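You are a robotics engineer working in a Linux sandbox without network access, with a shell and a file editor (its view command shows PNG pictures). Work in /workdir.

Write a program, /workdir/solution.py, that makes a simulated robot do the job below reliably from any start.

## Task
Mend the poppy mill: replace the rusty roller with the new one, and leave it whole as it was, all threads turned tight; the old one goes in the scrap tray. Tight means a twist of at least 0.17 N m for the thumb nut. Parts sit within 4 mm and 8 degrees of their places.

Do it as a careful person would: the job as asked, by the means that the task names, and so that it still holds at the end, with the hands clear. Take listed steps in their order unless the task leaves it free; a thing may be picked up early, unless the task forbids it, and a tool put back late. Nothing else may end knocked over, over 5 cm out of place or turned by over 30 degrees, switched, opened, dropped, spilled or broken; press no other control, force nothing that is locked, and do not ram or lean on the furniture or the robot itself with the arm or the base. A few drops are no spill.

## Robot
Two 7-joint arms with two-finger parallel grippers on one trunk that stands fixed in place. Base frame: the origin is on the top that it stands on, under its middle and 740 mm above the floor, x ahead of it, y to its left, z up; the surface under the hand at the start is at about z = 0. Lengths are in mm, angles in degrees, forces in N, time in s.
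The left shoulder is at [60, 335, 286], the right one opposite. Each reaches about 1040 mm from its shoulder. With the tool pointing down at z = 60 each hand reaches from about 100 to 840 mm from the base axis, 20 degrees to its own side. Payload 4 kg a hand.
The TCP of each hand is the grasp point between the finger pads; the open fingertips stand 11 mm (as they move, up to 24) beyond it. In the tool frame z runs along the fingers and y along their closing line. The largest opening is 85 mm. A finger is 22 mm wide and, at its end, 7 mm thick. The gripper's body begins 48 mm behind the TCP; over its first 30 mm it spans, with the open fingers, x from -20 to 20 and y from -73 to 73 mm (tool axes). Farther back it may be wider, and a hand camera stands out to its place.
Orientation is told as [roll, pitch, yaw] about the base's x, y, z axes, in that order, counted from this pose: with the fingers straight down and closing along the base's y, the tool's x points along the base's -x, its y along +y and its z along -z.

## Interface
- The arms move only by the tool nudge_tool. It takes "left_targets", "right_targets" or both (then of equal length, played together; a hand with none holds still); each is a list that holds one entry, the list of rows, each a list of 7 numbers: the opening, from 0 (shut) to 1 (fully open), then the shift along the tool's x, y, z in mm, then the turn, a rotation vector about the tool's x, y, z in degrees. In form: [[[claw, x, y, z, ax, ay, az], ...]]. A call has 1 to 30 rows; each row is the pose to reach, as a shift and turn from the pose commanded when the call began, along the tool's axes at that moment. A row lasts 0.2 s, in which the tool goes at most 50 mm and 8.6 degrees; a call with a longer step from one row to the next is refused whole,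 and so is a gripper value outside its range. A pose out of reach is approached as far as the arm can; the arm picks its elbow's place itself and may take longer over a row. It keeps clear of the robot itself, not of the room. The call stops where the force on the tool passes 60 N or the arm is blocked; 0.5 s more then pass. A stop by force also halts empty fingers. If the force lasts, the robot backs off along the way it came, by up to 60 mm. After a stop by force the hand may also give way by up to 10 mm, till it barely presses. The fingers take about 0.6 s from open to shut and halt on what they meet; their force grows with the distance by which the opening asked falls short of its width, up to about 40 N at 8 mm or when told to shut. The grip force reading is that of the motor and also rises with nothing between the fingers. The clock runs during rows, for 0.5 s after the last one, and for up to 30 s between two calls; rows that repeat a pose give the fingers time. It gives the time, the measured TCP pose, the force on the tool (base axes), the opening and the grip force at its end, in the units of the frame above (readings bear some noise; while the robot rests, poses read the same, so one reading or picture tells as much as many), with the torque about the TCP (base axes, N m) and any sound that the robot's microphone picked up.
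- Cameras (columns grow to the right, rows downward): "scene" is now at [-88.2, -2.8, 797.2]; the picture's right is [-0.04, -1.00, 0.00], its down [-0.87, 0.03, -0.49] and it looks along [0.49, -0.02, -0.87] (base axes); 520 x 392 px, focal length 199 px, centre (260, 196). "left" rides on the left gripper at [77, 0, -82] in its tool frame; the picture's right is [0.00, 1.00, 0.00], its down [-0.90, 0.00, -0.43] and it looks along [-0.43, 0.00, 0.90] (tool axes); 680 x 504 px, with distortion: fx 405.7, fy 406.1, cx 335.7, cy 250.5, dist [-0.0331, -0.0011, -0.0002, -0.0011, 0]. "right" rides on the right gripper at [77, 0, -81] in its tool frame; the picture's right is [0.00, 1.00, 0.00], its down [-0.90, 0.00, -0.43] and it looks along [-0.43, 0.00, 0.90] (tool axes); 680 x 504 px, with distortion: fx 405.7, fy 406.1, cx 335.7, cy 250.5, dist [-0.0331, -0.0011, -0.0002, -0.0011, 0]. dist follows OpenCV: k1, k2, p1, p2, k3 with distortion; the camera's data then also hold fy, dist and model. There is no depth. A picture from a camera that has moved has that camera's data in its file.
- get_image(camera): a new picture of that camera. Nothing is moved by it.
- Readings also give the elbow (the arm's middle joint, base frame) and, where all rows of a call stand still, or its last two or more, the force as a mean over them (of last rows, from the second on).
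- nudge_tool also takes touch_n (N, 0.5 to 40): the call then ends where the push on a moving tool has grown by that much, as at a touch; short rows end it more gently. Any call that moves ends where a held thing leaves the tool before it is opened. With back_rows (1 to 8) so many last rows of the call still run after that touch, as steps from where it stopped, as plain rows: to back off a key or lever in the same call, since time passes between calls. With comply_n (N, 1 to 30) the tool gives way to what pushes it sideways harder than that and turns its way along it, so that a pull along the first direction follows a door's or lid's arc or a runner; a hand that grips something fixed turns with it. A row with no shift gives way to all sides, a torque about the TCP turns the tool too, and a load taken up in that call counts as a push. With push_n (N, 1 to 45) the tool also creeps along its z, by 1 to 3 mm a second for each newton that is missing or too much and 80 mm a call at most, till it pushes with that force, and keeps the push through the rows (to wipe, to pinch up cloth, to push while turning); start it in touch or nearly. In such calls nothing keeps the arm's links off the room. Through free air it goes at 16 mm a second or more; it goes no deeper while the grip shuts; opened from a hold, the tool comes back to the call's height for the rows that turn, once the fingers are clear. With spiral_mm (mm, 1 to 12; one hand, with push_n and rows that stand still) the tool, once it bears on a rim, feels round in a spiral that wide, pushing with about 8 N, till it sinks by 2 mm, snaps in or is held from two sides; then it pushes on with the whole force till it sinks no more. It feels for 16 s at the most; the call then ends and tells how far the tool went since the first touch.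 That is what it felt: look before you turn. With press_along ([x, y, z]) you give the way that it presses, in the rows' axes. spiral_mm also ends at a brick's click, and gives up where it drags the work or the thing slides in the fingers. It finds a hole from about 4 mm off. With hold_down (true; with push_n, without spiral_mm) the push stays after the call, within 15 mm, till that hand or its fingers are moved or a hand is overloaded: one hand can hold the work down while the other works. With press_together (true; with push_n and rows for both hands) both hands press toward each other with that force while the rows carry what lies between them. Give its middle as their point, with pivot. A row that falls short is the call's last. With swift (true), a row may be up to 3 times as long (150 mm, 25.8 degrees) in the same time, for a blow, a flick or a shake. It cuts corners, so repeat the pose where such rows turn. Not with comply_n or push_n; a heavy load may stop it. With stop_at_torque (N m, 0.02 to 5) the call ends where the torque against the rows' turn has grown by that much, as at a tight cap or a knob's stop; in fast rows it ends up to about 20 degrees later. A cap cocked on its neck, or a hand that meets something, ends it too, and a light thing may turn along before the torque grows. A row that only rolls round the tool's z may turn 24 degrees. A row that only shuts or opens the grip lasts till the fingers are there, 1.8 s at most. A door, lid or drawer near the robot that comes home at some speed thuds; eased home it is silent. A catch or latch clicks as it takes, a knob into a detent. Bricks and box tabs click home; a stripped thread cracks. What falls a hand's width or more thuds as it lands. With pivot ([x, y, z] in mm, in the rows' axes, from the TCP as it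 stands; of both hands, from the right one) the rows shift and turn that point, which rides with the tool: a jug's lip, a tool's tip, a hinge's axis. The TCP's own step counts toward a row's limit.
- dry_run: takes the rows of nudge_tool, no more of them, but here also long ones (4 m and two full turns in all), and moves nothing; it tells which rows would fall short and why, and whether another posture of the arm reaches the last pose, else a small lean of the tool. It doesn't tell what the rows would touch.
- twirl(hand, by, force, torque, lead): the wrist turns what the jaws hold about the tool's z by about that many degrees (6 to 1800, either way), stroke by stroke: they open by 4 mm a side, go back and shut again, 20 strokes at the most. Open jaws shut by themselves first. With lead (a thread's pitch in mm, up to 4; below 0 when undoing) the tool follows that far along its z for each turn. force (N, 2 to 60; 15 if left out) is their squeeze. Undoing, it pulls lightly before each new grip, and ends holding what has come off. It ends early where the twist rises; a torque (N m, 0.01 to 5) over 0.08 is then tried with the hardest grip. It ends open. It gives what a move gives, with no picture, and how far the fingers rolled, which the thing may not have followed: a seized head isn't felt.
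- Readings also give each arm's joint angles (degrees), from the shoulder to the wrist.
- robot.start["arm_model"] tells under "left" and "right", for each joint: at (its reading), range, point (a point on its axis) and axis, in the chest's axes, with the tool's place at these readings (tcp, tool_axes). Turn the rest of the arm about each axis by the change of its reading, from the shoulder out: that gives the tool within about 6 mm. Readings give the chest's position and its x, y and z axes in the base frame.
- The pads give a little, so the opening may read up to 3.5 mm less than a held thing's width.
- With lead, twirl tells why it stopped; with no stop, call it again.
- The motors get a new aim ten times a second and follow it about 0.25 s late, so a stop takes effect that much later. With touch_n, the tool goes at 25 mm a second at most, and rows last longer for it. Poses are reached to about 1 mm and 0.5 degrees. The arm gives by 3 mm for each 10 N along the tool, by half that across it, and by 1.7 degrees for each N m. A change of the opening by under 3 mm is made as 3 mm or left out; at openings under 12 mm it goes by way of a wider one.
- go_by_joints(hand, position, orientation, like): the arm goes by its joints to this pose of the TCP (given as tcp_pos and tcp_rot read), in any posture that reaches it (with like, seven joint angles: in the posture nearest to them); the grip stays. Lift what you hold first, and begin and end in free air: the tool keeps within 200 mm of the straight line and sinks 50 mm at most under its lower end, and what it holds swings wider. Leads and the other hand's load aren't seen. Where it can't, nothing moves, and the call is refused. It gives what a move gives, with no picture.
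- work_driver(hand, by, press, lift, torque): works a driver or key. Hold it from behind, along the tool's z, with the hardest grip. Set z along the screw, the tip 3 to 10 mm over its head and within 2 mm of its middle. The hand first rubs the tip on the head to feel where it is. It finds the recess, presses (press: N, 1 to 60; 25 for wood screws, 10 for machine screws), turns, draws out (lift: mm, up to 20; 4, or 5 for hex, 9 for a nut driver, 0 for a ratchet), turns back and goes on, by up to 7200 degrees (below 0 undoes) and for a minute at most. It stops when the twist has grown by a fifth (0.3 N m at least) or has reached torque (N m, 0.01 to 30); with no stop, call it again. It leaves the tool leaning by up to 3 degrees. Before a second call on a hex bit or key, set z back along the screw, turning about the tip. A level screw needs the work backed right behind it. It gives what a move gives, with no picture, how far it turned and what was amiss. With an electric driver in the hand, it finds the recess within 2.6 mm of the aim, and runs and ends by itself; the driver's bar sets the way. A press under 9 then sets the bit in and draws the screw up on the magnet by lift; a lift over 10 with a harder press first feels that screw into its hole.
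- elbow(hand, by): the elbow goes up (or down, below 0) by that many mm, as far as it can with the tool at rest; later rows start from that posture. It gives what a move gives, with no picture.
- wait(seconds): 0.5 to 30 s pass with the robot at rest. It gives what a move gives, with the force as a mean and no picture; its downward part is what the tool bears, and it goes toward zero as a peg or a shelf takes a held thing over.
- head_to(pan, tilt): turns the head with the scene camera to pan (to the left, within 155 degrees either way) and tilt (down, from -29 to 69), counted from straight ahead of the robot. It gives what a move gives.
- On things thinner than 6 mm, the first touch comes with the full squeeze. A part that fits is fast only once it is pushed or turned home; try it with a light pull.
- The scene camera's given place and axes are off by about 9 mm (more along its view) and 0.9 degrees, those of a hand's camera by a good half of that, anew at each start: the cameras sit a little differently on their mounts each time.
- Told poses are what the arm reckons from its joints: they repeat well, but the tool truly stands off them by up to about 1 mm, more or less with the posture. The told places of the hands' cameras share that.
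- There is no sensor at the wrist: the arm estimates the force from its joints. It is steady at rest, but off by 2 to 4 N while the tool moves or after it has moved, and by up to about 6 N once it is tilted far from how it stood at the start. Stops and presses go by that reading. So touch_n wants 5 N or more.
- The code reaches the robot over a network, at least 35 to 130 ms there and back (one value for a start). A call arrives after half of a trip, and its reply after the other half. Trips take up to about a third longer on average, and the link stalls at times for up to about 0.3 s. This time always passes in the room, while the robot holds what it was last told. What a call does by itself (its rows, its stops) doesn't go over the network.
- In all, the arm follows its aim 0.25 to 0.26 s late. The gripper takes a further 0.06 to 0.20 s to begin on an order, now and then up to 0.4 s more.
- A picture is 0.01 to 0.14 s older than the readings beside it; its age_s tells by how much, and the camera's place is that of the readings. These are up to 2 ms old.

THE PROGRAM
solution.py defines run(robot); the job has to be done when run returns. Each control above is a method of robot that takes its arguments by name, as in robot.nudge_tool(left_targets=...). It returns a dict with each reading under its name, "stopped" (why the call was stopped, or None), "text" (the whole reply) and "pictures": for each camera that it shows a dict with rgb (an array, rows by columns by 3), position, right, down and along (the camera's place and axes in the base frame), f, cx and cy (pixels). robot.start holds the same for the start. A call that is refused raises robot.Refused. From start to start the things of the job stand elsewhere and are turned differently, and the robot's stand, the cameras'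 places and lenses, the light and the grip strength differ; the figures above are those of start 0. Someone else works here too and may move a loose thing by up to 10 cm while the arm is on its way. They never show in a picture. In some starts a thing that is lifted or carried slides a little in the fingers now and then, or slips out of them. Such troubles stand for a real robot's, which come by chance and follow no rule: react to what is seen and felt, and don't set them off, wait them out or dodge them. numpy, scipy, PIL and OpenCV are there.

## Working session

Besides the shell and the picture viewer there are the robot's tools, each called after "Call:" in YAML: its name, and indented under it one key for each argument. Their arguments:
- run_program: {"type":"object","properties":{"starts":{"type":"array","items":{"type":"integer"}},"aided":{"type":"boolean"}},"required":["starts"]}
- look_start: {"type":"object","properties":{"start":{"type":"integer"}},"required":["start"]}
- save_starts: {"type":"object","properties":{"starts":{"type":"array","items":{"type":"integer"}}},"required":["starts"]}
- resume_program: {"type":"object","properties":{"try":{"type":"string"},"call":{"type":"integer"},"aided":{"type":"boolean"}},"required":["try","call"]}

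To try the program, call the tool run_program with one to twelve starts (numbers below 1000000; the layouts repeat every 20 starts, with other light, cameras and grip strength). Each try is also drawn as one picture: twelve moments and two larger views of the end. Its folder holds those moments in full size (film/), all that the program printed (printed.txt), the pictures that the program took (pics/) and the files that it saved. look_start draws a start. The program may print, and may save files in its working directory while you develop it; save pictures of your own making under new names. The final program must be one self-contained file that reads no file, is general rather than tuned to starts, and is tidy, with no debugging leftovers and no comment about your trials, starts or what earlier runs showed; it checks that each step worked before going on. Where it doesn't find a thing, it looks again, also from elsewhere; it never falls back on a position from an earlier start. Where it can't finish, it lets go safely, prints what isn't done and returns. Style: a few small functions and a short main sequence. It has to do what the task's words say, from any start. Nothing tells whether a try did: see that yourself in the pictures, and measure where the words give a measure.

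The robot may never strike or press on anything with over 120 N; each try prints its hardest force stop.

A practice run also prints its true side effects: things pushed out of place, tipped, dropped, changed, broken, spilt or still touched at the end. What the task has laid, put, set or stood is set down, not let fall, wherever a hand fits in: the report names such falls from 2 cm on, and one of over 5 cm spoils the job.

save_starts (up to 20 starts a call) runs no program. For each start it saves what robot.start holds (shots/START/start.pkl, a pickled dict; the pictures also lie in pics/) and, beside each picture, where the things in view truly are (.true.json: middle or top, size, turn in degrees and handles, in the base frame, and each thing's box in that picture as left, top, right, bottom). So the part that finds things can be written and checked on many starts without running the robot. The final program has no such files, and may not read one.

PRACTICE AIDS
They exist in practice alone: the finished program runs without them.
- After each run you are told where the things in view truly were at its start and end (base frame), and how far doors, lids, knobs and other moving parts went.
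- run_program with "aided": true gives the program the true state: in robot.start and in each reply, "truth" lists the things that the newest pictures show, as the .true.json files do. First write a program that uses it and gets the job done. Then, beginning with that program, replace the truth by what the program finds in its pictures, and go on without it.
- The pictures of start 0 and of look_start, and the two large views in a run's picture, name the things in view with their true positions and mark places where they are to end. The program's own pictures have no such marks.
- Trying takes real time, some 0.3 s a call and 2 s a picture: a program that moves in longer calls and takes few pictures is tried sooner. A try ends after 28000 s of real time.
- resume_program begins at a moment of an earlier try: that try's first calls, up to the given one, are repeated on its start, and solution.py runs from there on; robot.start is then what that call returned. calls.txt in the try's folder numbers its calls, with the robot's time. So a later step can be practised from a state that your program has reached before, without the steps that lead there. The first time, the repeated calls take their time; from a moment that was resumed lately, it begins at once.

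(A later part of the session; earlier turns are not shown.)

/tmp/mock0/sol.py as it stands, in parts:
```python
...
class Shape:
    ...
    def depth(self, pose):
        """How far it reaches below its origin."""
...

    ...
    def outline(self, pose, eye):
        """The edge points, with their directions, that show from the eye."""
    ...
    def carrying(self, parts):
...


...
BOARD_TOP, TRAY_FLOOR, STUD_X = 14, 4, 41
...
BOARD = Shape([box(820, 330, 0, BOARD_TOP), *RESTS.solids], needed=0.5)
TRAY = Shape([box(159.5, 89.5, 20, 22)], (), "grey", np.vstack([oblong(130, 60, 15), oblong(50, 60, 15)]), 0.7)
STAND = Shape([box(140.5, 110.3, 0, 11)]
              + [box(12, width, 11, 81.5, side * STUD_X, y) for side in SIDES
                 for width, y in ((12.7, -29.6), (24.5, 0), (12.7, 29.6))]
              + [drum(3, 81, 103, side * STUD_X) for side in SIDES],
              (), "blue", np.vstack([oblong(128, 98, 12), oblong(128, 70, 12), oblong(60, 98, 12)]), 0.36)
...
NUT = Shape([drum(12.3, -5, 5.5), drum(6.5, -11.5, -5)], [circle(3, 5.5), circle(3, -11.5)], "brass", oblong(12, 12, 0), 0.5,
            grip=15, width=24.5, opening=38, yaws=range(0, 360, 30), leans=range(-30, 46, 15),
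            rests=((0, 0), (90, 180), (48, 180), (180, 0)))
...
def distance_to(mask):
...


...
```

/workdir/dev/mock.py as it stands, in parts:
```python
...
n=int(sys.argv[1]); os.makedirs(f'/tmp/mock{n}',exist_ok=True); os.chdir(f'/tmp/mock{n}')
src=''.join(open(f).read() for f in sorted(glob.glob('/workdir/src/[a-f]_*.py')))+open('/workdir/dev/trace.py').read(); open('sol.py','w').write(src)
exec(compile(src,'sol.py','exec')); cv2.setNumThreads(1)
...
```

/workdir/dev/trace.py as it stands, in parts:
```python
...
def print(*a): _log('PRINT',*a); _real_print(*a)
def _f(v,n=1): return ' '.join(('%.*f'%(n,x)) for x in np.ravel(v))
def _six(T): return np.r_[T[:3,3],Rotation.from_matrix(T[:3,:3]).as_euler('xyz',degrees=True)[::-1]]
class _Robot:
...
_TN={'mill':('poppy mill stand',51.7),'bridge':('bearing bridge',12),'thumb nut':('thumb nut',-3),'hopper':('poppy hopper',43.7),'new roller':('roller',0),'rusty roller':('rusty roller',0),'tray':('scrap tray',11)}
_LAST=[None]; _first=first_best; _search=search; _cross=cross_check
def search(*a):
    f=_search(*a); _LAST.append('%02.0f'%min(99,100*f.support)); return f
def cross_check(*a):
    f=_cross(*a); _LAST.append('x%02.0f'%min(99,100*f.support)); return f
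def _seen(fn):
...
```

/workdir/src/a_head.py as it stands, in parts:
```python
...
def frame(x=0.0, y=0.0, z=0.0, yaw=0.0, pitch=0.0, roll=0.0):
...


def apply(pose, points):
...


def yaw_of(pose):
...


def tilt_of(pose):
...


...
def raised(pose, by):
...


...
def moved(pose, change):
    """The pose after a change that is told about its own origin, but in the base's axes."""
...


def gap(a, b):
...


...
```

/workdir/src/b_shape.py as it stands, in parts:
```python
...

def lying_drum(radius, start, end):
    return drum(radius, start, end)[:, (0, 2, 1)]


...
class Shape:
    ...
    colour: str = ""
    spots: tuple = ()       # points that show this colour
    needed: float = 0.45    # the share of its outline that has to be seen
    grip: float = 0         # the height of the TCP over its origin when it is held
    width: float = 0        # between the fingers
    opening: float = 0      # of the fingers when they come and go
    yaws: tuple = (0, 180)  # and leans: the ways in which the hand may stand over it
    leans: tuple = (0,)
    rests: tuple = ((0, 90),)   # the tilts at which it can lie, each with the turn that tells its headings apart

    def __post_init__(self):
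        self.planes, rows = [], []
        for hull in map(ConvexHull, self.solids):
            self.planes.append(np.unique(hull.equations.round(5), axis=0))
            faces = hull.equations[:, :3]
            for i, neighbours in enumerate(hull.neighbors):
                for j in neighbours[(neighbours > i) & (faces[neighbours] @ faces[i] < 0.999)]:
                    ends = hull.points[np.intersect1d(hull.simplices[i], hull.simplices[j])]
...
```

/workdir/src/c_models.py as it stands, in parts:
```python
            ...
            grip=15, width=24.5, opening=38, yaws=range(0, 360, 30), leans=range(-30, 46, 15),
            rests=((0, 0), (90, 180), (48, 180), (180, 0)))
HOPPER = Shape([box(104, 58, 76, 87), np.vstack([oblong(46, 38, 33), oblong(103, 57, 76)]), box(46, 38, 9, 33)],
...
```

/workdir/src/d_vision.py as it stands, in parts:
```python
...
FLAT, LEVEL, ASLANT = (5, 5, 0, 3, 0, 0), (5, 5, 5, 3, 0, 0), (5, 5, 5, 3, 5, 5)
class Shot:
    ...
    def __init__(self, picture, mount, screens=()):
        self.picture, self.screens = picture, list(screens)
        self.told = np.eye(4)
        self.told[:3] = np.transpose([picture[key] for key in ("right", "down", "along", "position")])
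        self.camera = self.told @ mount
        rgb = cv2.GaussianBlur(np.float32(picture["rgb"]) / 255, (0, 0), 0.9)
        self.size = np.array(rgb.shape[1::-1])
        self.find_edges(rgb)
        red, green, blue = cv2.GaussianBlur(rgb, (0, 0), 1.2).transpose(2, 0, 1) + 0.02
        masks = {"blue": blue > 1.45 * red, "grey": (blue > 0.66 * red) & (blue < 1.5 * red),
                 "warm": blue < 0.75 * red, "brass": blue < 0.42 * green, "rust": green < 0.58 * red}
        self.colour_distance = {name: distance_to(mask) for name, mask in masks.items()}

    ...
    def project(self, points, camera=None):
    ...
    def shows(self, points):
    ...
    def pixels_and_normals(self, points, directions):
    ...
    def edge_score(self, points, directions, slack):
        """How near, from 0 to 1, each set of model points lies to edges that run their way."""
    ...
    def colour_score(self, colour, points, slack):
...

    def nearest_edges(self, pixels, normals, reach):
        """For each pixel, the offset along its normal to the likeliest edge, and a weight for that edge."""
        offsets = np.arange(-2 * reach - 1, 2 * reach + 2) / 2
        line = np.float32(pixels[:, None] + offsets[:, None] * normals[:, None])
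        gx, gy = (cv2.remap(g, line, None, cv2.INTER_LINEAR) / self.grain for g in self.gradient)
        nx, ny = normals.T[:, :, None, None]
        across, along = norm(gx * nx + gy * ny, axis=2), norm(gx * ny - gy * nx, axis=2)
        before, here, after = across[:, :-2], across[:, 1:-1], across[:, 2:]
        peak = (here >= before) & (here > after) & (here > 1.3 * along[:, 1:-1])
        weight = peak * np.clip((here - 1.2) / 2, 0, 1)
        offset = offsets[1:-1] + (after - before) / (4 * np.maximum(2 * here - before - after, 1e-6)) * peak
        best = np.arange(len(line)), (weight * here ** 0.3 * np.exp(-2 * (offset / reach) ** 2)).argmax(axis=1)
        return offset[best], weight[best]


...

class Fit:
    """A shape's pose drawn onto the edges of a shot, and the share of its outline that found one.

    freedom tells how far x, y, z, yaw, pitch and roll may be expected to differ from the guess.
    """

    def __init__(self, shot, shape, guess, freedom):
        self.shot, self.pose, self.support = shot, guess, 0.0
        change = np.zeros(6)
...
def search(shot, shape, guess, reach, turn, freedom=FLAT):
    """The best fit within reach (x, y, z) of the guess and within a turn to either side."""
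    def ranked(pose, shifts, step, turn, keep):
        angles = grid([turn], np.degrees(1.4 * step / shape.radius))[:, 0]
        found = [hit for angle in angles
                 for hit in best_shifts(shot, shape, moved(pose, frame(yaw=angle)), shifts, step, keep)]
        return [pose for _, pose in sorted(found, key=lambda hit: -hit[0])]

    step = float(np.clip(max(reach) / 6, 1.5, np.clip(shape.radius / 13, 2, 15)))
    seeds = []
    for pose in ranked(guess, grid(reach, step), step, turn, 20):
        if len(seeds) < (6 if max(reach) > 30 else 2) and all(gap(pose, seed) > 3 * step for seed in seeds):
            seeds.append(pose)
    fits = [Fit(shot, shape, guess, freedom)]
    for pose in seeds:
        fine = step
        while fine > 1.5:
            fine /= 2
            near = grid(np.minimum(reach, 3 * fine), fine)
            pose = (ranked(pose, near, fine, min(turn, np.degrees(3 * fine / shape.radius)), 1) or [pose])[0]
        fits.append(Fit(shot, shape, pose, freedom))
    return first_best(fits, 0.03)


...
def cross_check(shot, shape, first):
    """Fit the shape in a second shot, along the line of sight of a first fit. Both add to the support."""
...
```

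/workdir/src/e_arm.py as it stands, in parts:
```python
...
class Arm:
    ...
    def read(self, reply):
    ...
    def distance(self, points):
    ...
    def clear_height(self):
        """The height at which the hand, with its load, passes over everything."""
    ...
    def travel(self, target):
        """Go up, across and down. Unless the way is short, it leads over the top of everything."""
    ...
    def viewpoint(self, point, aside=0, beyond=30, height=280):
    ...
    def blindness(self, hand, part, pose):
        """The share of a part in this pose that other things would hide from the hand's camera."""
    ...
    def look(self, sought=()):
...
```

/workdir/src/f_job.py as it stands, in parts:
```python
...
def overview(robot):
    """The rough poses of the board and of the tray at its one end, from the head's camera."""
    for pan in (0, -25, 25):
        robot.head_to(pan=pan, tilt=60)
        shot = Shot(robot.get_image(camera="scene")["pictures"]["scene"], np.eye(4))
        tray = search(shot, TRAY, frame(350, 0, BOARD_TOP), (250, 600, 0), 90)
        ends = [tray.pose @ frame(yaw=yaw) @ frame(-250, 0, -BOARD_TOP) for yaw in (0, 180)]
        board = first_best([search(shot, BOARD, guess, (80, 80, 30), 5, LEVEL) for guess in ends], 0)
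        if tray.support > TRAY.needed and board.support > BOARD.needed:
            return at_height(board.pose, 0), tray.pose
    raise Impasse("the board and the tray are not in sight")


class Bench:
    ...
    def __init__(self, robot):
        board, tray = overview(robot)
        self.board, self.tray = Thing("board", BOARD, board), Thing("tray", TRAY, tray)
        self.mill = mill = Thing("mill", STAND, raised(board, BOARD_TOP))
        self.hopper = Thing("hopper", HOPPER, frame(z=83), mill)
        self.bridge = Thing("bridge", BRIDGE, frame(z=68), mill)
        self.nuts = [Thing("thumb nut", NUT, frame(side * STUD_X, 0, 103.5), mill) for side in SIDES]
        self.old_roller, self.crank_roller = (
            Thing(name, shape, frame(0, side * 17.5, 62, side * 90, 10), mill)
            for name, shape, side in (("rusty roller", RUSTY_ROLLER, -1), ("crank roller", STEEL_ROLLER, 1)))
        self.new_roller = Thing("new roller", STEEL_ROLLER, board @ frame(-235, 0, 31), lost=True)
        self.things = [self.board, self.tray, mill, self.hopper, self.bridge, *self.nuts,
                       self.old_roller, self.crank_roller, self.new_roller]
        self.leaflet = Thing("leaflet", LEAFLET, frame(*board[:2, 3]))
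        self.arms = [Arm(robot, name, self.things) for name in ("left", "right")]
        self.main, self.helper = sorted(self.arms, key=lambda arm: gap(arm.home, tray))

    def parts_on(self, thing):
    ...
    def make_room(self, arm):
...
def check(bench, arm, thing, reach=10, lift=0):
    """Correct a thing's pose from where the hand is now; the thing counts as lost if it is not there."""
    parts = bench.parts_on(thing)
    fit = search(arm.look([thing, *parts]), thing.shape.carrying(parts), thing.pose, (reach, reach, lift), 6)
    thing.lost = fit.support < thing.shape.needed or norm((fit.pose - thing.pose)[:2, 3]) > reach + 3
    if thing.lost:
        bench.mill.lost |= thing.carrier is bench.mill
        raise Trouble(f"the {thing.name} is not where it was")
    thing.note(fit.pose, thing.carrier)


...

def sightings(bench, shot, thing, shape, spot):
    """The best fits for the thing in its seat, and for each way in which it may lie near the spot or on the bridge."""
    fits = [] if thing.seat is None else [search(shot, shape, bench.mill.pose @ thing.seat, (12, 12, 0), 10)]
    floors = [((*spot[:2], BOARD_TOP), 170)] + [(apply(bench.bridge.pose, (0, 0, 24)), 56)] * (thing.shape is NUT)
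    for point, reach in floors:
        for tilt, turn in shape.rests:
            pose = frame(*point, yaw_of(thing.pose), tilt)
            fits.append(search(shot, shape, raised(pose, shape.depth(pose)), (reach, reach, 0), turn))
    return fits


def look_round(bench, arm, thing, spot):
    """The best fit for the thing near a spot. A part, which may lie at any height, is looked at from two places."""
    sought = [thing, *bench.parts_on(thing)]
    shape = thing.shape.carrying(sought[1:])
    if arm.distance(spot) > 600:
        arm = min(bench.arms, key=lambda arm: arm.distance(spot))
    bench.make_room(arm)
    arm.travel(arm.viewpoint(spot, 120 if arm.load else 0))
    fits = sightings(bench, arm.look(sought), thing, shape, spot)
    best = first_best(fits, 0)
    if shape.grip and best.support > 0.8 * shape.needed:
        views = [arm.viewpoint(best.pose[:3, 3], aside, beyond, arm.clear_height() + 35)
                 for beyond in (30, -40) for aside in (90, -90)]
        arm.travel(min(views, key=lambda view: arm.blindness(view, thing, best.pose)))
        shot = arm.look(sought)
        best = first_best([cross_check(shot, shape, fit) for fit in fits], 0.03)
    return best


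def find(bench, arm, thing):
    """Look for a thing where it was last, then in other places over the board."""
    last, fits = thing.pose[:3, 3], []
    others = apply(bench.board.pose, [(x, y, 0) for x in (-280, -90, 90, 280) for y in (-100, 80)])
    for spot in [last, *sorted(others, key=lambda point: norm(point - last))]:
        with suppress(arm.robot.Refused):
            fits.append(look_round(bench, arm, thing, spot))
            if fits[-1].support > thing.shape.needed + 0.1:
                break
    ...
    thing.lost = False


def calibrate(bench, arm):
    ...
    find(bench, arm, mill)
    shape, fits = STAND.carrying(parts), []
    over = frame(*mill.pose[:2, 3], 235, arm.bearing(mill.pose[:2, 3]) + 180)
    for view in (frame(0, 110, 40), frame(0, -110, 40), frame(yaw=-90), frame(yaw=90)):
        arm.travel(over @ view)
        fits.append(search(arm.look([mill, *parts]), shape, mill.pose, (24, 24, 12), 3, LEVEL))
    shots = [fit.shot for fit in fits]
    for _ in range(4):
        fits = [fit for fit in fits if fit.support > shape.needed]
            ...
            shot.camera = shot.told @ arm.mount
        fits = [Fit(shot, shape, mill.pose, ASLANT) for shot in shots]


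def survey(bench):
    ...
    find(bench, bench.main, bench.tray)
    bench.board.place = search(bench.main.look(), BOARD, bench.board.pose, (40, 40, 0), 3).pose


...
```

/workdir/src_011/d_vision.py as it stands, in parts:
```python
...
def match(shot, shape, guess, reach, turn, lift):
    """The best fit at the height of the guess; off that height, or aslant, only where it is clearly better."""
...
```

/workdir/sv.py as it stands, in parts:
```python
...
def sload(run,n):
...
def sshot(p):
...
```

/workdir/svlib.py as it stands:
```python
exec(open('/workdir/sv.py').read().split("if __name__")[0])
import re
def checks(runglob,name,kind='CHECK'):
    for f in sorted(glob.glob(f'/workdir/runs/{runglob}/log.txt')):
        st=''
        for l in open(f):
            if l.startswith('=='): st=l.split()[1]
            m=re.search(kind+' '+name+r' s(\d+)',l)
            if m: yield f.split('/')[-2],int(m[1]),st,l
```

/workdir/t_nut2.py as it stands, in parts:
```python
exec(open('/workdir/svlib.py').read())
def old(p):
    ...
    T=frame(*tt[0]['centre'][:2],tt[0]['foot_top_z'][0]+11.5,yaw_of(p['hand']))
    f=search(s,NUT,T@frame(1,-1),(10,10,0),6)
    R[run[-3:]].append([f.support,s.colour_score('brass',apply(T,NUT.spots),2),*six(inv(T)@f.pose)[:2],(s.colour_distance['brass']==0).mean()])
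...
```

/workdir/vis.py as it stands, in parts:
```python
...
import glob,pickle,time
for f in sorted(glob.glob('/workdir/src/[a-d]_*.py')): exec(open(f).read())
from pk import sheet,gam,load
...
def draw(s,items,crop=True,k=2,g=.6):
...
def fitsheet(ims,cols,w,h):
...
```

View /workdir/pics/m.png

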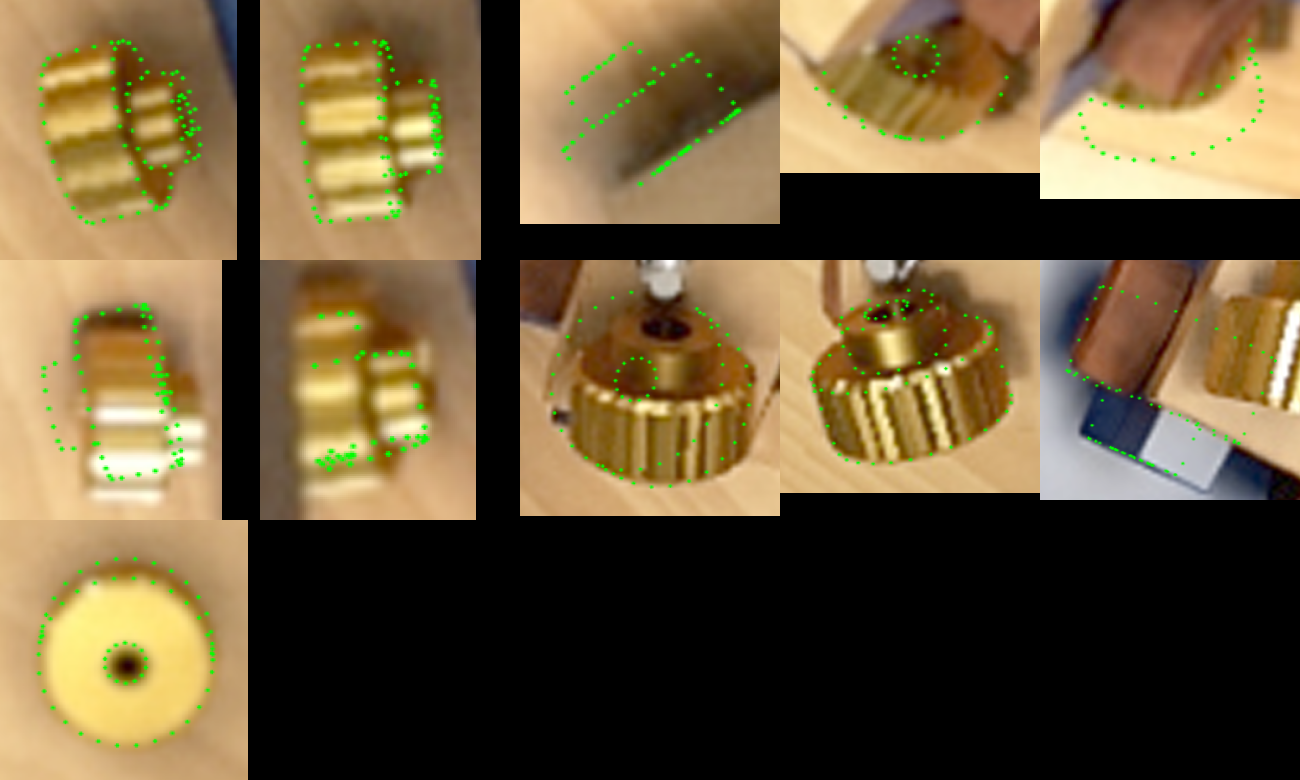

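```bash
cd /workdir && cp -r src src_pre_joint && python3 - <<'E'
s=open('src/d_vision.py').read()
i=s.index('class Fit:')
s=s[:i]+'''class Match:
    """The edges of one shot that lie nearest to the outline of a shape."""

    def __init__(self, shot, shape, pose, reach):
        self.shot, self.shape = shot, shape
        self.points, directions = shape.outline(pose, shot.eye)
        pixels, self.normals = shot.pixels_and_normals(apply(pose, self.points), directions @ pose[:3, :3].T)
        offsets, weights = shot.nearest_edges(pixels, self.normals, reach)
        self.edges = pixels + offsets[:, None] * self.normals
        seen = shot.shows(apply(pose, self.points))
        self.weights = weights * seen * (seen.sum() >= max(25, 0.15 * len(seen)))
        self.expected = max(seen.sum(), 0.4 * len(seen))

    def offsets(self, pose, camera=None):
        return ((self.shot.project(apply(pose, self.points), camera) - self.edges) * self.normals).sum(axis=1)

    def misfit(self, pose, camera=None):
        offsets = self.offsets(pose, camera)
        return self.weights * offsets / (1 + offsets ** 2) ** 0.3

    def found(self, pose):
        """How many points of the outline lie on an edge. They count less where the colour is wrong."""
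        spots = apply(pose, np.reshape(self.shape.spots, (-1, 3)))
        spots = spots[self.shot.shows(spots)]
        colour = self.shot.colour_score(self.shape.colour, spots, 2) if len(spots) else 1
        return self.weights[abs(self.offsets(pose)) < 1.5].sum() * min(1, 0.4 + 1.5 * colour)


class Fit:
    """A shape's pose drawn onto the edges of some shots, and the share of its outline that found one.

    freedom tells how far x, y, z, yaw, pitch and roll may be expected to differ from the guess.
    """

    def __init__(self, shots, shape, guess, freedom):
        def misfit(change):
            pose = moved(guess, frame(*change * freedom))
            return np.hstack([change, *(match.misfit(pose) for match in self.matches)])

        self.pose, change = guess, np.zeros(6)
        for reach in (5, 4, 3, 2):
            self.matches = [Match(shot, shape, self.pose, reach) for shot in shots]
            change = least_squares(misfit, change, xtol=1e-3).x
            self.pose = moved(guess, frame(*change * freedom))
        self.support = sum(m.found(self.pose) for m in self.matches) / sum(m.expected for m in self.matches)


def grid(reach, step):
    """Shifts that fill a box of these half sizes."""
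    axes = [np.arange(-(r // step), r // step + 1) * step for r in reach]
    return np.stack(np.meshgrid(*axes), axis=-1).reshape(-1, len(reach))


def best_shifts(shots, shape, pose, shifts, step, keep):
    """The few shifts of the pose that match the shots best, as pairs of score and pose."""
    middle, outlines = apply(pose, shape.points.mean(axis=0)), []
    for shot in shots:
        points, directions = shape.outline(pose, shot.eye)
        points, directions = apply(pose, points), directions @ pose[:3, :3].T
        seen = shot.shows(points) | (abs(shifts).max() >= 25)
        if seen.sum() >= 15:
            slack = 1.5 + step * shot.picture["f"] / norm(shot.eye - middle)
            outlines.append((shot, points[seen], directions[seen], slack))
    if outlines and shape.colour and len(shifts) > 1000:
        shot, *_, slack = outlines[0]
        shifts = shifts[shot.colour_score(shape.colour, apply(pose, shape.spots) + shifts[:, None], slack / 2) > 0.4]
        shifts = shifts[shot.shows(middle + shifts)]
    if not outlines or not len(shifts):
        return []
    for count, left in ((20, 400), (60, 60), (240, keep)):
        if len(shifts) > left or left == keep:
            scores = np.zeros(len(shifts))
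            for shot, points, directions, slack in outlines:
                some = np.linspace(0, len(points) - 1, min(count, len(points))).astype(int)
                scores += shot.edge_score(points[some] + shifts[:, None], directions[some], slack) / len(outlines)
            order = np.argsort(-scores)[:left]
            shifts, scores = shifts[order], scores[order]
    return [(score, frame(*shift) @ pose) for score, shift in zip(scores, shifts)]


def search(shots, shape, guess, reach, turn, freedom=FLAT):
    """The best fit within reach (x, y, z) of the guess and within a turn to either side."""
    def ranked(pose, shifts, step, turn, keep):
        angles = grid([turn], np.degrees(1.4 * step / shape.radius))[:, 0]
        found = [hit for angle in angles
                 for hit in best_shifts(shots, shape, moved(pose, frame(yaw=angle)), shifts, step, keep)]
        return [pose for _, pose in sorted(found, key=lambda hit: -hit[0])]

    step = float(np.clip(max(reach) / 6, 1.5, np.clip(shape.radius / 13, 2, 15)))
    seeds = []
    for pose in ranked(guess, grid(reach, step), step, turn, 20):
        if len(seeds) < (6 if max(*reach, turn) > 30 else 2) and all(
                gap(pose, seed) > 3 * step or pose[:3, 1] @ seed[:3, 1] < 0.7 for seed in seeds):
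            seeds.append(pose)
    fits = [Fit(shots, shape, guess, freedom)]
    for pose in seeds:
        fine = step
        while fine > 1.5:
            fine /= 2
            near = grid(np.minimum(reach, 3 * fine), fine)
            pose = (ranked(pose, near, fine, min(turn, np.degrees(3 * fine / shape.radius)), 1) or [pose])[0]
        fits.append(Fit(shots, shape, pose, freedom))
    return first_best(fits, 0.03)


def first_best(fits, margin=0.0):
    return next(fit for fit in fits if all(other.support <= fit.support + margin for other in fits))


def solve_mount(fits):
    """The camera's error on its mount, and the pose on the board, that suit these fits of one thing."""
    def pose(values):
        return frame(*values[6:8], BOARD_TOP, values[8])

    def misfit(values):
        mount = frame(*values[:6])
        return np.hstack([values[:6] / (3, 3, 5, 0.4, 0.4, 0.4),
                          *(m.misfit(pose(values), m.shot.told @ mount) for fit in fits for m in fit.matches)])

    values = least_squares(misfit, np.r_[np.zeros(6), fits[0].pose[:2, 3], yaw_of(fits[0].pose)]).x
    return frame(*values[:6]), pose(values)


'''
open('src/d_vision.py','w').write(s)
s=open('src/f_job.py').read()
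i=s.index('def sightings'); j=s.index('def find(')
s=s[:i]+'''def lying(shots, shape, floor, reach, freedom=FLAT):
    """The best fit among all the ways in which the shape can lie on a floor, near the origin of that."""
    poses = [(floor @ frame(pitch=tilt), turn) for tilt, turn in shape.rests]
    return first_best([search(shots, shape, raised(pose, shape.depth(pose)), reach, turn, freedom)
                       for pose, turn in poses], 0.03)


def look_round(bench, arm, thing, spot):
    """The best fit for the thing near a spot. A part, which may lie any way, is then looked at from both sides."""
    def in_seat():
        return [] if thing.seat is None else [search(shots, shape, bench.mill.pose @ thing.seat, (12, 12, 0), 10)]

    sought = [thing, *bench.parts_on(thing)]
    shape, yaw = thing.shape.carrying(sought[1:]), yaw_of(thing.pose)
    if arm.distance(spot) > 600:
        arm = min(bench.arms, key=lambda arm: arm.distance(spot))
    bench.make_room(arm)
    arm.travel(arm.viewpoint(spot, 120 if arm.load else 0))
    shots = [arm.look(sought)]
    fits = [lying(shots, shape, frame(*spot[:2], BOARD_TOP, yaw), (170, 170, 0))]
    if thing.shape is NUT:
        fits.append(lying(shots, shape, raised(bench.bridge.pose, 24), (56, 56, 0)))
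    best = first_best(in_seat() + fits)
    if not shape.grip or best.support < 0.8 * shape.needed:
        return best
    for aside in (80, -80):
        views = [arm.viewpoint(best.pose[:3, 3], aside, beyond, arm.clear_height() + 35) for beyond in (30, -40)]
        arm.travel(min(views, key=lambda view: arm.blindness(view, thing, best.pose)))
        shots.append(arm.look(sought))
    floors = [frame(*fit.pose[:2, 3], fit.pose[2, 3] - shape.depth(fit.pose), yaw) for fit in fits]
    return first_best(in_seat() + [lying(shots, shape, floor, (14, 14, height), freedom)
                                   for height, freedom in ((0, FLAT), (16, ASLANT)) for floor in floors], 0.1)


'''+s[j:]
for a,b in [('search(shot, TRAY','search([shot], TRAY'),('search(shot, BOARD, guess, (80, 80, 30), 5, LEVEL) for guess in ends], 0)','search([shot], BOARD, guess, (80, 80, 30), 5, LEVEL) for guess in ends])'),
 ('search(arm.look([thing, *parts]),','search([arm.look([thing, *parts])],'),('search(arm.look([mill, *parts]),','search([shots[-1]],'),
 ('shape, fits = STAND.carrying(parts), []','shape, shots, fits = STAND.carrying(parts), [], []'),
 ('        arm.travel(over @ view)\n','        arm.travel(over @ view)\n        shots.append(arm.look([mill, *parts]))\n'),('    shots = [fit.shot for fit in fits]\n',''),
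 ('Fit(shot, shape, mill.pose, ASLANT)','Fit([shot], shape, mill.pose, ASLANT)'),('search(bench.main.look(),','search([bench.main.look()],')]:
    assert s.count(a)==1,a; s=s.replace(a,b)
s=s.replace('''shape, shots, fits = STAND.carrying(parts), [], []''','''shape, shots = STAND.carrying(parts), []''').replace('''        fits.append(search([shots[-1]], shape, mill.pose, (24, 24, 12), 3, LEVEL))
''','''    fits = [search([shot], shape, mill.pose, (24, 24, 12), 3, LEVEL) for shot in shots]
''')
open('src/f_job.py','w').write(s)
s=open('dev/trace.py').read()
s=s.replace('; _cross=cross_check','; _lying=lying').replace('''def cross_check(*a):
    f=_cross(*a); _LAST.append('x%02.0f'%min(99,100*f.support)); return f''','''def lying(*a):
    _LAST.append('|'); return _lying(*a)''').replace("def _six(T): return","import warnings as _w; _w.simplefilter('ignore')\ndef _six(T): return")
open('dev/trace.py','w').write(s)
E
cat > t_fall.py <<'E'
exec(open('/workdir/svlib.py').read())
src=open('src/f_job.py').read(); exec(src[src.index('def lying'):src.index('def look_round')])
def old(p):
    p['things']=[(n,T@frame(z=11.5) if n=='thumb nut' else T,h,l,c) for n,T,h,l,c in p['things']]; return p
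ims=[]; _s=search
def search(*a):
    f=_s(*a); print('%02.0f'%(100*f.support),end=' '); return f
for run,ns,z in (('011_start215',(21,26,27),14),('011_start215',(27,24,26),14),('011_start219',(25,26,27),106)):
    ps=[old(sload(run,n)) for n in ns]; S=[sshot(p) for p in ps]; t=[t for t in ps[0]['truth'] if t['name']=='thumb nut' and t['tilt']>20][0]
    for h,fr in ((0,FLAT),(16,ASLANT)):
        t0=time.process_time(); f=lying(S,NUT,frame(t['centre'][0]+4,t['centre'][1]-3,z),(14,14,h),fr)
        print(apply(f.pose,(0,0,-3))-t['centre'],tilt_of(f.pose),f.pose[:3,2],'cpu%.1f'%(time.process_time()-t0))
    ims+=[draw(s,[(NUT,f.pose)],k=4) for s in S]
print(t)
fitsheet(ims,5,220,220)
E
time python3 t_fall.py
```

```text
48 58 53 50 [ 0.94 -1.95 -0.7 ] 89.99999999999999 [-0.96  0.3   0.  ] cpu3.2
54 62 52 55 [-0.43 -1.58 -6.05] 91.11980822294449 [-0.95  0.32 -0.02] cpu7.1
59 57 57 45 [-0.9   3.26 -4.5 ] 0.0 [0. 0. 1.] cpu3.2
56 57 58 51 [-2.68 -0.6  -9.81] 2.5088050630656227 [ 0.03 -0.03  1.  ] cpu5.7
52 64 52 49 [ 0.03 -0.22 -0.7 ] 89.99999999999999 [-0.63 -0.78  0.  ] cpu3.6
55 67 55 46 [ 0.15 -0.14 -0.42] 90.16186006982367 [-0.63 -0.78 -0.  ] cpu7.5
{'name': 'thumb nut', 'centre': [366.0, 70.0, 119.0], 'size': [25.0, 25.0, 17.0], 'yaw': 141.0, 'tilt': 90, 'foot_top_z': [101.0, 136.0]}
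real	0m37.171s
user	0m32.741s
sys	0m0.414s
```

View /workdir/pics/m.png

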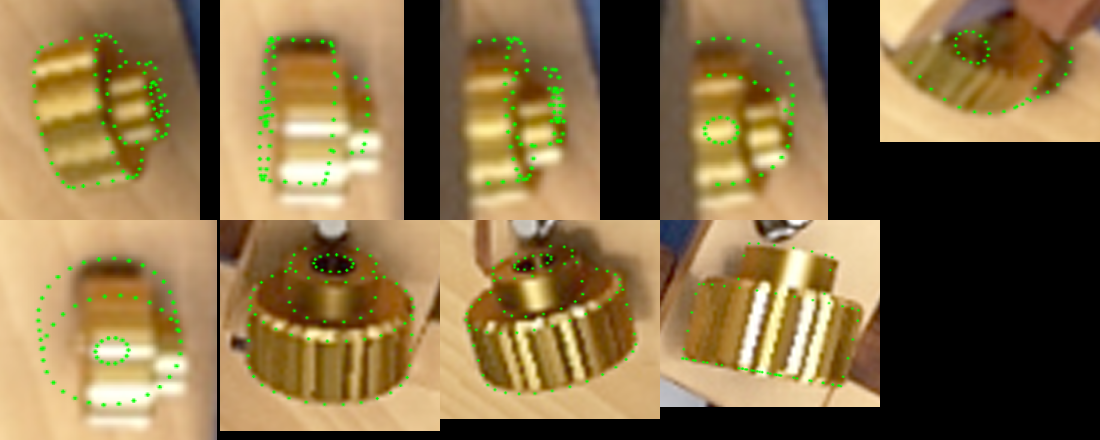

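```bash
cd /workdir && cat > t_col.py <<'E'
exec(open('/workdir/svlib.py').read())
rows=[[],[],[]]
for run,n in [('011_start215',21),('011_start215',24),('011_start215',26),('011_start215',27),('011_start219',25),('011_start219',27),('011_start216',55),('011_start208',20)]:
    p=sload(run,n); s=sshot(p); T=[t for t in p['truth'] if t['name']=='thumb nut']; H=[T for nm,T,h,l,c in p['things'] if h][0]
    t=max(T,key=lambda t:t['tilt']-norm(t['centre']-H[:3,3])/100); c=np.array(t['centre']); px=s.project(c); d=norm(c-s.eye); r=int(26*405/d)
    print(run,n,px,d,six(p['hand']),six(p['mount']),p.get('age_s'))
    im=cv2.getRectSubPix(p['rgb'],(2*r,2*r),tuple(px)); f=cv2.GaussianBlur(np.float32(im)/255,(0,0),.8)+.02; R,G,B=f.transpose(2,0,1)
    big=lambda a:cv2.resize(a,(160,160),interpolation=cv2.INTER_CUBIC)
    cm=lambda a,lo,hi:big(cv2.applyColorMap(np.uint8(np.clip((a-lo)/(hi-lo),0,1)*255),cv2.COLORMAP_TURBO)[...,::-1])
    rows[0].append(big(gam(im,.7))); rows[1].append(cm(B/G,.2,.9)); rows[2].append(cm(np.log(G*G/R/B),0,.8))
cv2.imwrite('pics/m.png',np.vstack([np.hstack(r) for r in rows])[...,::-1])
E
python3 t_col.py
```

```text
011_start215 21 [258.23 210.44] 368.52299705931847 [ 269.8   28.8  280.1 -120.     0.1   -0.1] [-1.06 -5.33 -6.84 -0.26 -0.09 -0.4 ] 0.028
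011_start215 24 [ 59.02 161.46] 422.66498370541706 [ 313.4 -174.9  280.  -147.8    0.1   -0.2] [-1.06 -5.33 -6.84 -0.26 -0.09 -0.4 ] 0.045
011_start215 26 [367.22 340.  ] 434.497567579655 [ 204.   216.1  280.3 -104.7   -0.1   -0. ] [-1.06 -5.33 -6.84 -0.26 -0.09 -0.4 ] 0.049
011_start215 27 [288.03 341.13] 437.247248078534 [ 316.   174.4  280.1 -116.5   -0.2    0.2] [-1.06 -5.33 -6.84 -0.26 -0.09 -0.4 ] 0.022
011_start219 25 [343.85 261.34] 268.88189264006974 [ 392.7  105.3  279.9 -127.3   -0.1   -0.1] [-4.71 -4.46  2.96 -0.02  0.04 -0.43] 0.065
011_start219 27 [448.8   55.93] 246.98495762299456 [ 277.3   29.9  280.3 -120.5    0.     0.1] [-4.71 -4.46  2.96 -0.02  0.04 -0.43] 0.095
011_start216 55 [327.47 194.9 ] 345.20279493568825 [ 422.   -77.5  280.3 -144.5    0.     0.4] [ 1.07  1.32 11.4  -0.24 -0.44  0.74] 0.047
011_start208 20 [321.88 251.02] 174.0830404687858 [ 333.7  -53.6  186.7 -106.1    0.2   -0.4] [ 8.94  1.48 -0.47  0.14 -0.2  -0.41] 0.03
```

View /workdir/pics/m.png

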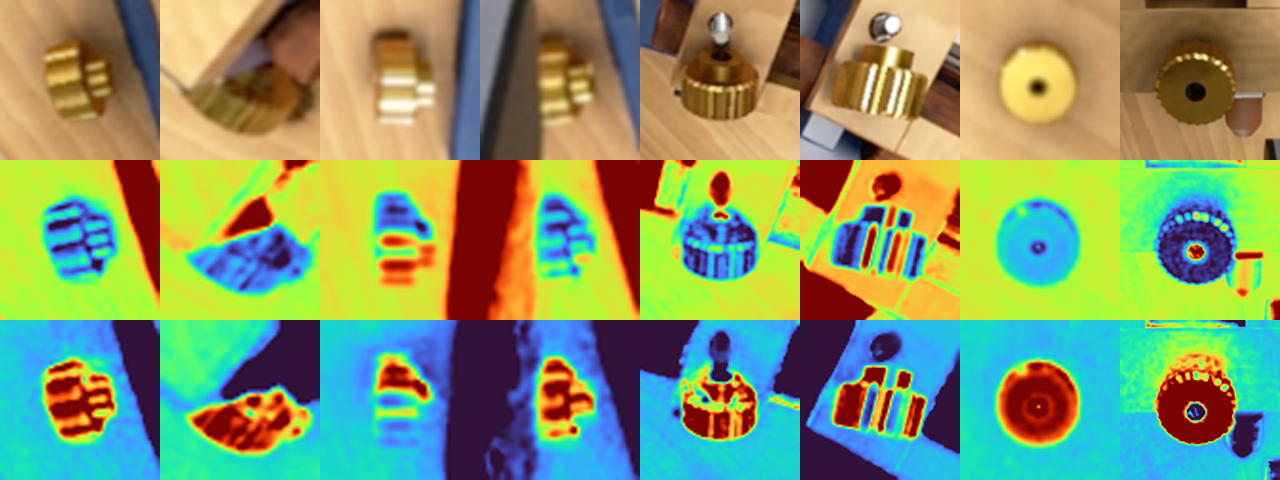

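```bash
cd /workdir && cat > ed.py <<'E'
def sub(f,a,b):
    import glob
    f=glob.glob('/workdir/src/'+f+'_*.py')[0] if len(f)==1 else f
    s=open(f).read(); assert s.count(a)==1,(f,a,s.count(a)); open(f,'w').write(s.replace(a,b))
E
python3 - <<'E'
from ed import sub
sub('d','''        masks = {"blue": blue > 1.45 * red, "grey": (blue > 0.66 * red) & (blue < 1.5 * red),
                 "warm": blue < 0.75 * red, "brass": blue < 0.42 * green, "rust": green < 0.58 * red}
''','''        warm, yellowness = blue < 0.75 * red, green ** 2 / (red * blue)
        masks = {"blue": blue > 1.45 * red, "grey": (blue > 0.66 * red) & (blue < 1.5 * red), "warm": warm,
                 "rust": green < 0.58 * red, "glare": green > 0.8,
                 "brass": warm & (yellowness > 1.25 * np.median(np.append(yellowness[warm], 1)))}
''')
sub('d','''    def nearest_edges(self''','''    def overlap(self, shape, pose):
        """How well, from 0 to 1, the silhouette of a shiny shape covers the patch of its colour."""
        drawn = np.zeros(self.size[::-1], np.uint8)
        for solid in shape.solids:
            cv2.fillConvexPoly(drawn, cv2.convexHull(np.int32(self.project(apply(pose, solid)) + 0.5)), 1)
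        outside, patch = distance_to(drawn > 0), self.colour_distance[shape.colour]
        covered = (outside == 0) & (np.minimum(patch, self.colour_distance["glare"]) < 1.5)
        return covered.sum() / (1 + ((outside == 0) | (outside < 15) & (patch == 0)).sum())

    def nearest_edges(self''')
sub('d','''        if len(seeds) < (6 if max(*reach, turn) > 30 else 2) and all(
                gap(pose, seed) > 3 * step or pose[:3, 1] @ seed[:3, 1] < 0.7 for seed in seeds):
''','''        if len(seeds) < (6 if max(reach) > 30 else 2) and all(gap(pose, seed) > 3 * step for seed in seeds):
''')
sub('b','''    rests: tuple = ((0, 90),)   # the tilts at which it can lie, each with the turn that tells its headings apart
''','''    rests: tuple = ((0, 0, 90),)    # the ways in which it can lie: tilt, heading and turn to either side of that
''')
sub('c','rests=((0, 0), (90, 180), (48, 180), (180, 0)))','rests=((0, 0, 0), (180, 0, 0), *product((90, 48), (0, 90, 180, 270), [45])))')
sub('f','''    poses = [(floor @ frame(pitch=tilt), turn) for tilt, turn in shape.rests]
    return first_best([search(shots, shape, raised(pose, shape.depth(pose)), reach, turn, freedom)
                       for pose, turn in poses], 0.03)
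''','''    fits = []
    for tilt, heading, turn in shape.rests:
        pose = floor @ frame(yaw=heading, pitch=tilt)
        fits.append(fit := search(shots, shape, raised(pose, shape.depth(pose)), reach, turn, freedom))
        if shape.colour == "brass":
            fit.support = np.sqrt(fit.support * np.mean([shot.overlap(shape, fit.pose) for shot in shots]))
    return first_best(fits)
''')
s=open('dev/trace.py').read()
s=s.replace('''def lying(*a):
    _LAST.append('|'); return _lying(*a)''','''def lying(*a):
    k=len(_LAST); f=_lying(*a); _LAST[k:]=['%d:%02.0f/%d'%(len(a[0]),100*f.support,round(tilt_of(f.pose)))]; return f''')
open('dev/trace.py','w').write(s)
s=open('t_fall.py').read()
s=s.replace('''ims=[]; _s=search
def search(*a):
    f=_s(*a); print('%02.0f'%(100*f.support),end=' '); return f''','''ims=[]; _s=first_best
def first_best(fits,*a):
    if len(fits)==10: print(*['%02.0f'%(100*f.support) for f in fits],end=' ')
    return _s(fits,*a)''').replace("('011_start219',(25,26,27),106)","('011_start219',(25,26,27),106),('011_start219',(25,),106),('011_start215',(21,),14)")
open('t_fall.py','w').write(s)
E
python3 --version; python3 t_fall.py; sed -i 's/search(s,NUT/search([s],NUT/' t_nut2.py; python3 t_nut2.py | cut -c1-34 | paste - - -; grep '^==' runs/011_start208/log.txt | paste - - - -
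```

```text
Python 3.13.15
56 58 55 56 69 53 55 59 56 52 [ 1.06 -1.33 -0.7 ] 89.99999999999999 [-0.96  0.29  0.  ] cpu4.8
61 59 61 56 67 52 58 60 58 52 [-0.4  -1.48 -5.72] 90.80292770703292 [-0.95  0.32 -0.01] cpu8.9
55 50 53 58 61 42 52 58 50 44 [ 1.06 -1.08 -0.7 ] 89.99999999999999 [-0.96  0.27  0.  ] cpu4.5
55 47 55 51 61 50 56 56 49 50 [ 0.98 -1.21  0.12] 86.52275547603296 [-0.96  0.26  0.06] cpu7.8
62 56 64 64 73 72 60 60 59 62 [ 0.04 -0.22 -0.7 ] 89.99999999999999 [-0.63 -0.77  0.  ] cpu5.0
64 58 63 64 73 74 64 52 52 62 [ 0.09 -0.17 -0.48] 90.33669447304155 [-0.63 -0.78 -0.01] cpu8.3
70 65 76 74 78 79 45 72 60 63 [-0.08 -0.32 -0.7 ] 89.99999999999999 [-0.63 -0.78  0.  ] cpu2.4
71 64 74 75 43 81 66 72 70 46 [-1.66 -2.91 -6.82] 93.1871726840989 [-0.63 -0.78 -0.06] cpu4.0
63 66 69 65 82 66 63 61 67 64 [ 1.27 -0.77 -0.7 ] 89.99999999999999 [-0.96  0.28  0.  ] cpu2.2
68 71 74 60 87 68 64 71 70 55 [ -4.92  -5.3  -18.41] 92.2820018295048 [-0.96  0.27 -0.04] cpu4.0
{'name': 'thumb nut', 'centre': [189.0, 29.0, 27.0], 'size': [25.0, 25.0, 17.0], 'yaw': 74.0, 'tilt': 90, 'foot_top_z': [9.0, 44.0]}
200 1 sup 0.87 0.87 col 1.0 err [0	201 4 sup 0.74 0.84 col 1.0 err [-	202 4 sup 0.78 0.85 col 1.0 err [-
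203 4 sup 0.81 0.85 col 1.0 err [0	204 3 sup 0.87 0.91 col 1.0 err [ 	205 3 sup 0.8 0.87 col 1.0 err [-0
206 4 sup 0.85 0.89 col 1.0 err [0	207 3 sup 0.81 0.86 col 1.0 err [-	210 4 sup 0.74 0.84 col 1.0 err [-
212 5 sup 0.79 0.84 col 1.0 err [-	214 4 sup 0.71 0.78 col 1.0 err [0	218 4 sup 0.77 0.84 col 1.0 err [ 
208 11 sup 0.66 0.85 col 1.0 err [	209 12 sup 0.75 0.84 col 1.0 err [	211 12 sup 0.72 0.86 col 1.0 err [
213 9 sup 0.77 0.86 col 0.75 err [	215 1 sup 0.95 0.95 col 1.0 err [-	216 7 sup 0.66 0.86 col 1.0 err [-
217 20 sup 0.7 0.84 col 1.0 err [0	219 6 sup 0.0 0.71 col 1.0 err [0.	220 19 sup 0.77 0.85 col 1.0 err [
223 12 sup 0.73 0.87 col 1.0 err [	232 9 sup 0.74 0.83 col 1.0 err [-	238 9 sup 0.72 0.83 col 1.0 err [-
== calibrate rt7	== calibrate rt110	== pick hopper rt191	== park hopper rt215
== pick thumb nut rt246	== park thumb nut rt517	== pick thumb nut rt556	== park thumb nut rt860
== pick bridge rt899	== park bridge rt930	== pick rusty roller rt961	== pick rusty roller rt996
== scrap rusty roller rt1036	== pick new roller rt1074	== install new roller rt1104	== pick bridge rt1159
== install bridge rt1187	== pick thumb nut rt1224	== install thumb nut rt1248	== screw_down thumb nut rt1282
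== pick thumb nut rt1582	== install thumb nut rt1607	== park thumb nut rt1620	== pick thumb nut rt1648
== install thumb nut rt1668	== screw_down thumb nut rt1696	== pick hopper rt1979	== install hopper rt2015
```

```bash
cd /workdir && grep -H "^PRINT" runs/01[01]_*/log.txt | grep -v "mended" | sed 's/runs\///; s/_start/ /; s/\/log.txt:PRINT//' | cut -c1-110 | uniq -c | grep -v "nut" | head -30; ls runs/011_start208 | grep -v pkl; python3 lv.py 011/208 'PRINT The rusty' 8 3
```

```text
      6 010 201 The rusty roller: the fingers met something on the way down
      1 010 201 Stopped: too many mishaps with the rusty roller. Not done: scrap the rusty roller, install the new rol
      6 010 202 The rusty roller: the fingers met something on the way down
      1 010 202 Stopped: too many mishaps with the rusty roller. Not done: scrap the rusty roller, install the new rol
      6 010 203 The rusty roller: the fingers met something on the way down
      1 010 203 Stopped: too many mishaps with the rusty roller. Not done: scrap the rusty roller, install the new rol
      6 010 204 The rusty roller: the fingers met something on the way down
      1 010 204 Stopped: too many mishaps with the rusty roller. Not done: scrap the rusty roller, install the new rol
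      6 010 205 The rusty roller: the fingers met something on the way down
      1 010 205 Stopped: too many mishaps with the rusty roller. Not done: scrap the rusty roller, install the new rol
      6 010 206 The rusty roller: the fingers met something on the way down
      1 010 206 Stopped: too many mishaps with the rusty roller. Not done: scrap the rusty roller, install the new rol
      6 010 210 The rusty roller: the fingers met something on the way down
      1 010 210 Stopped: too many mishaps with the rusty roller. Not done: scrap the rusty roller, install the new rol
      1 010 212 The right arm could not withdraw: the right arm fell short
      6 010 214 The rusty roller: the fingers met something on the way down
      1 010 214 Stopped: too many mishaps with the rusty roller. Not done: scrap the rusty roller, install the new rol
      6 010 218 The rusty roller: the fingers met something on the way down
      1 010 218 Stopped: too many mishaps with the rusty roller. Not done: scrap the rusty roller, install the new rol
      1 011 208 The rusty roller: the fingers met something on the way down
      1 011 209 The new roller: the new roller is not where it was
      1 011 217 56, in carry
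      1 011 219 The right arm could not withdraw: the right arm fell short
      2 011 238 The hopper: the hopper is not where it was
      1 011 238 The hopper: something is in the way
      3 011 238 The hopper: it found no way there; nothing moved
      1 011 238 Stopped: too many mishaps with the hopper. Not done: install the hopper.
calls.txt
film
film.png
log.txt
pics
printed.txt
solution.py
== pick rusty roller rt961
#207 r go_by > 322.9 -8.8 203.5 y-0,10,165 o72.0 F 2 0 0 J 62 19 6 106 10 53 -77
#208 r c0.8 z44 > 323.4 -8.7 158.8 y0,10,165 o71.6 F 1 0 0 
#209 r c0.5 z0 > 323.4 -8.7 158.8 y0,10,165 o45.7 F 1 -1 0 
   CHECK mill s32 0.62* at 346.1 -14.1 14 -105.1 0 0 moved -0.5 0.2 0 0 ERR 0.2 -0.9 -0.3
   CHECK rusty roller s33 0.73*/0.73/0.73 at 327.8 -9.2 75.8 164.8 10 0 moved 1.4 0 0 -0.1 ERR 0.4 -0.8 -0.2
#212 r c0.5 z20 > 322.1 -7.6 138.4 y0,10,165 o45.7 F 1 0 0 
#213 r c0.5 z30t > 323.2 -7.3 112.6 y-0,10,165 o45.7 F 0 0 1 TOUCH
PRINT The rusty roller: the fingers met something on the way down
#214 r c0.5 z-165 > 323.2 -6.9 279.8 y-0,10,165 o46.1 F 1 0 0 
#215 r go_by > 346.8 14.1 280.0 y-129 o46.1 F 0 0 -1 J 48 20 -3 86 1 73 -0
   FIND rusty roller s34 0.81*/0.85/0.85 0.55/0.52/0.66* at 328 -9 75.8 164.4 10 -0.1 moved -0.1 -0.1 0 -0.3 ERR -0.7 -0.6 -0.2
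```

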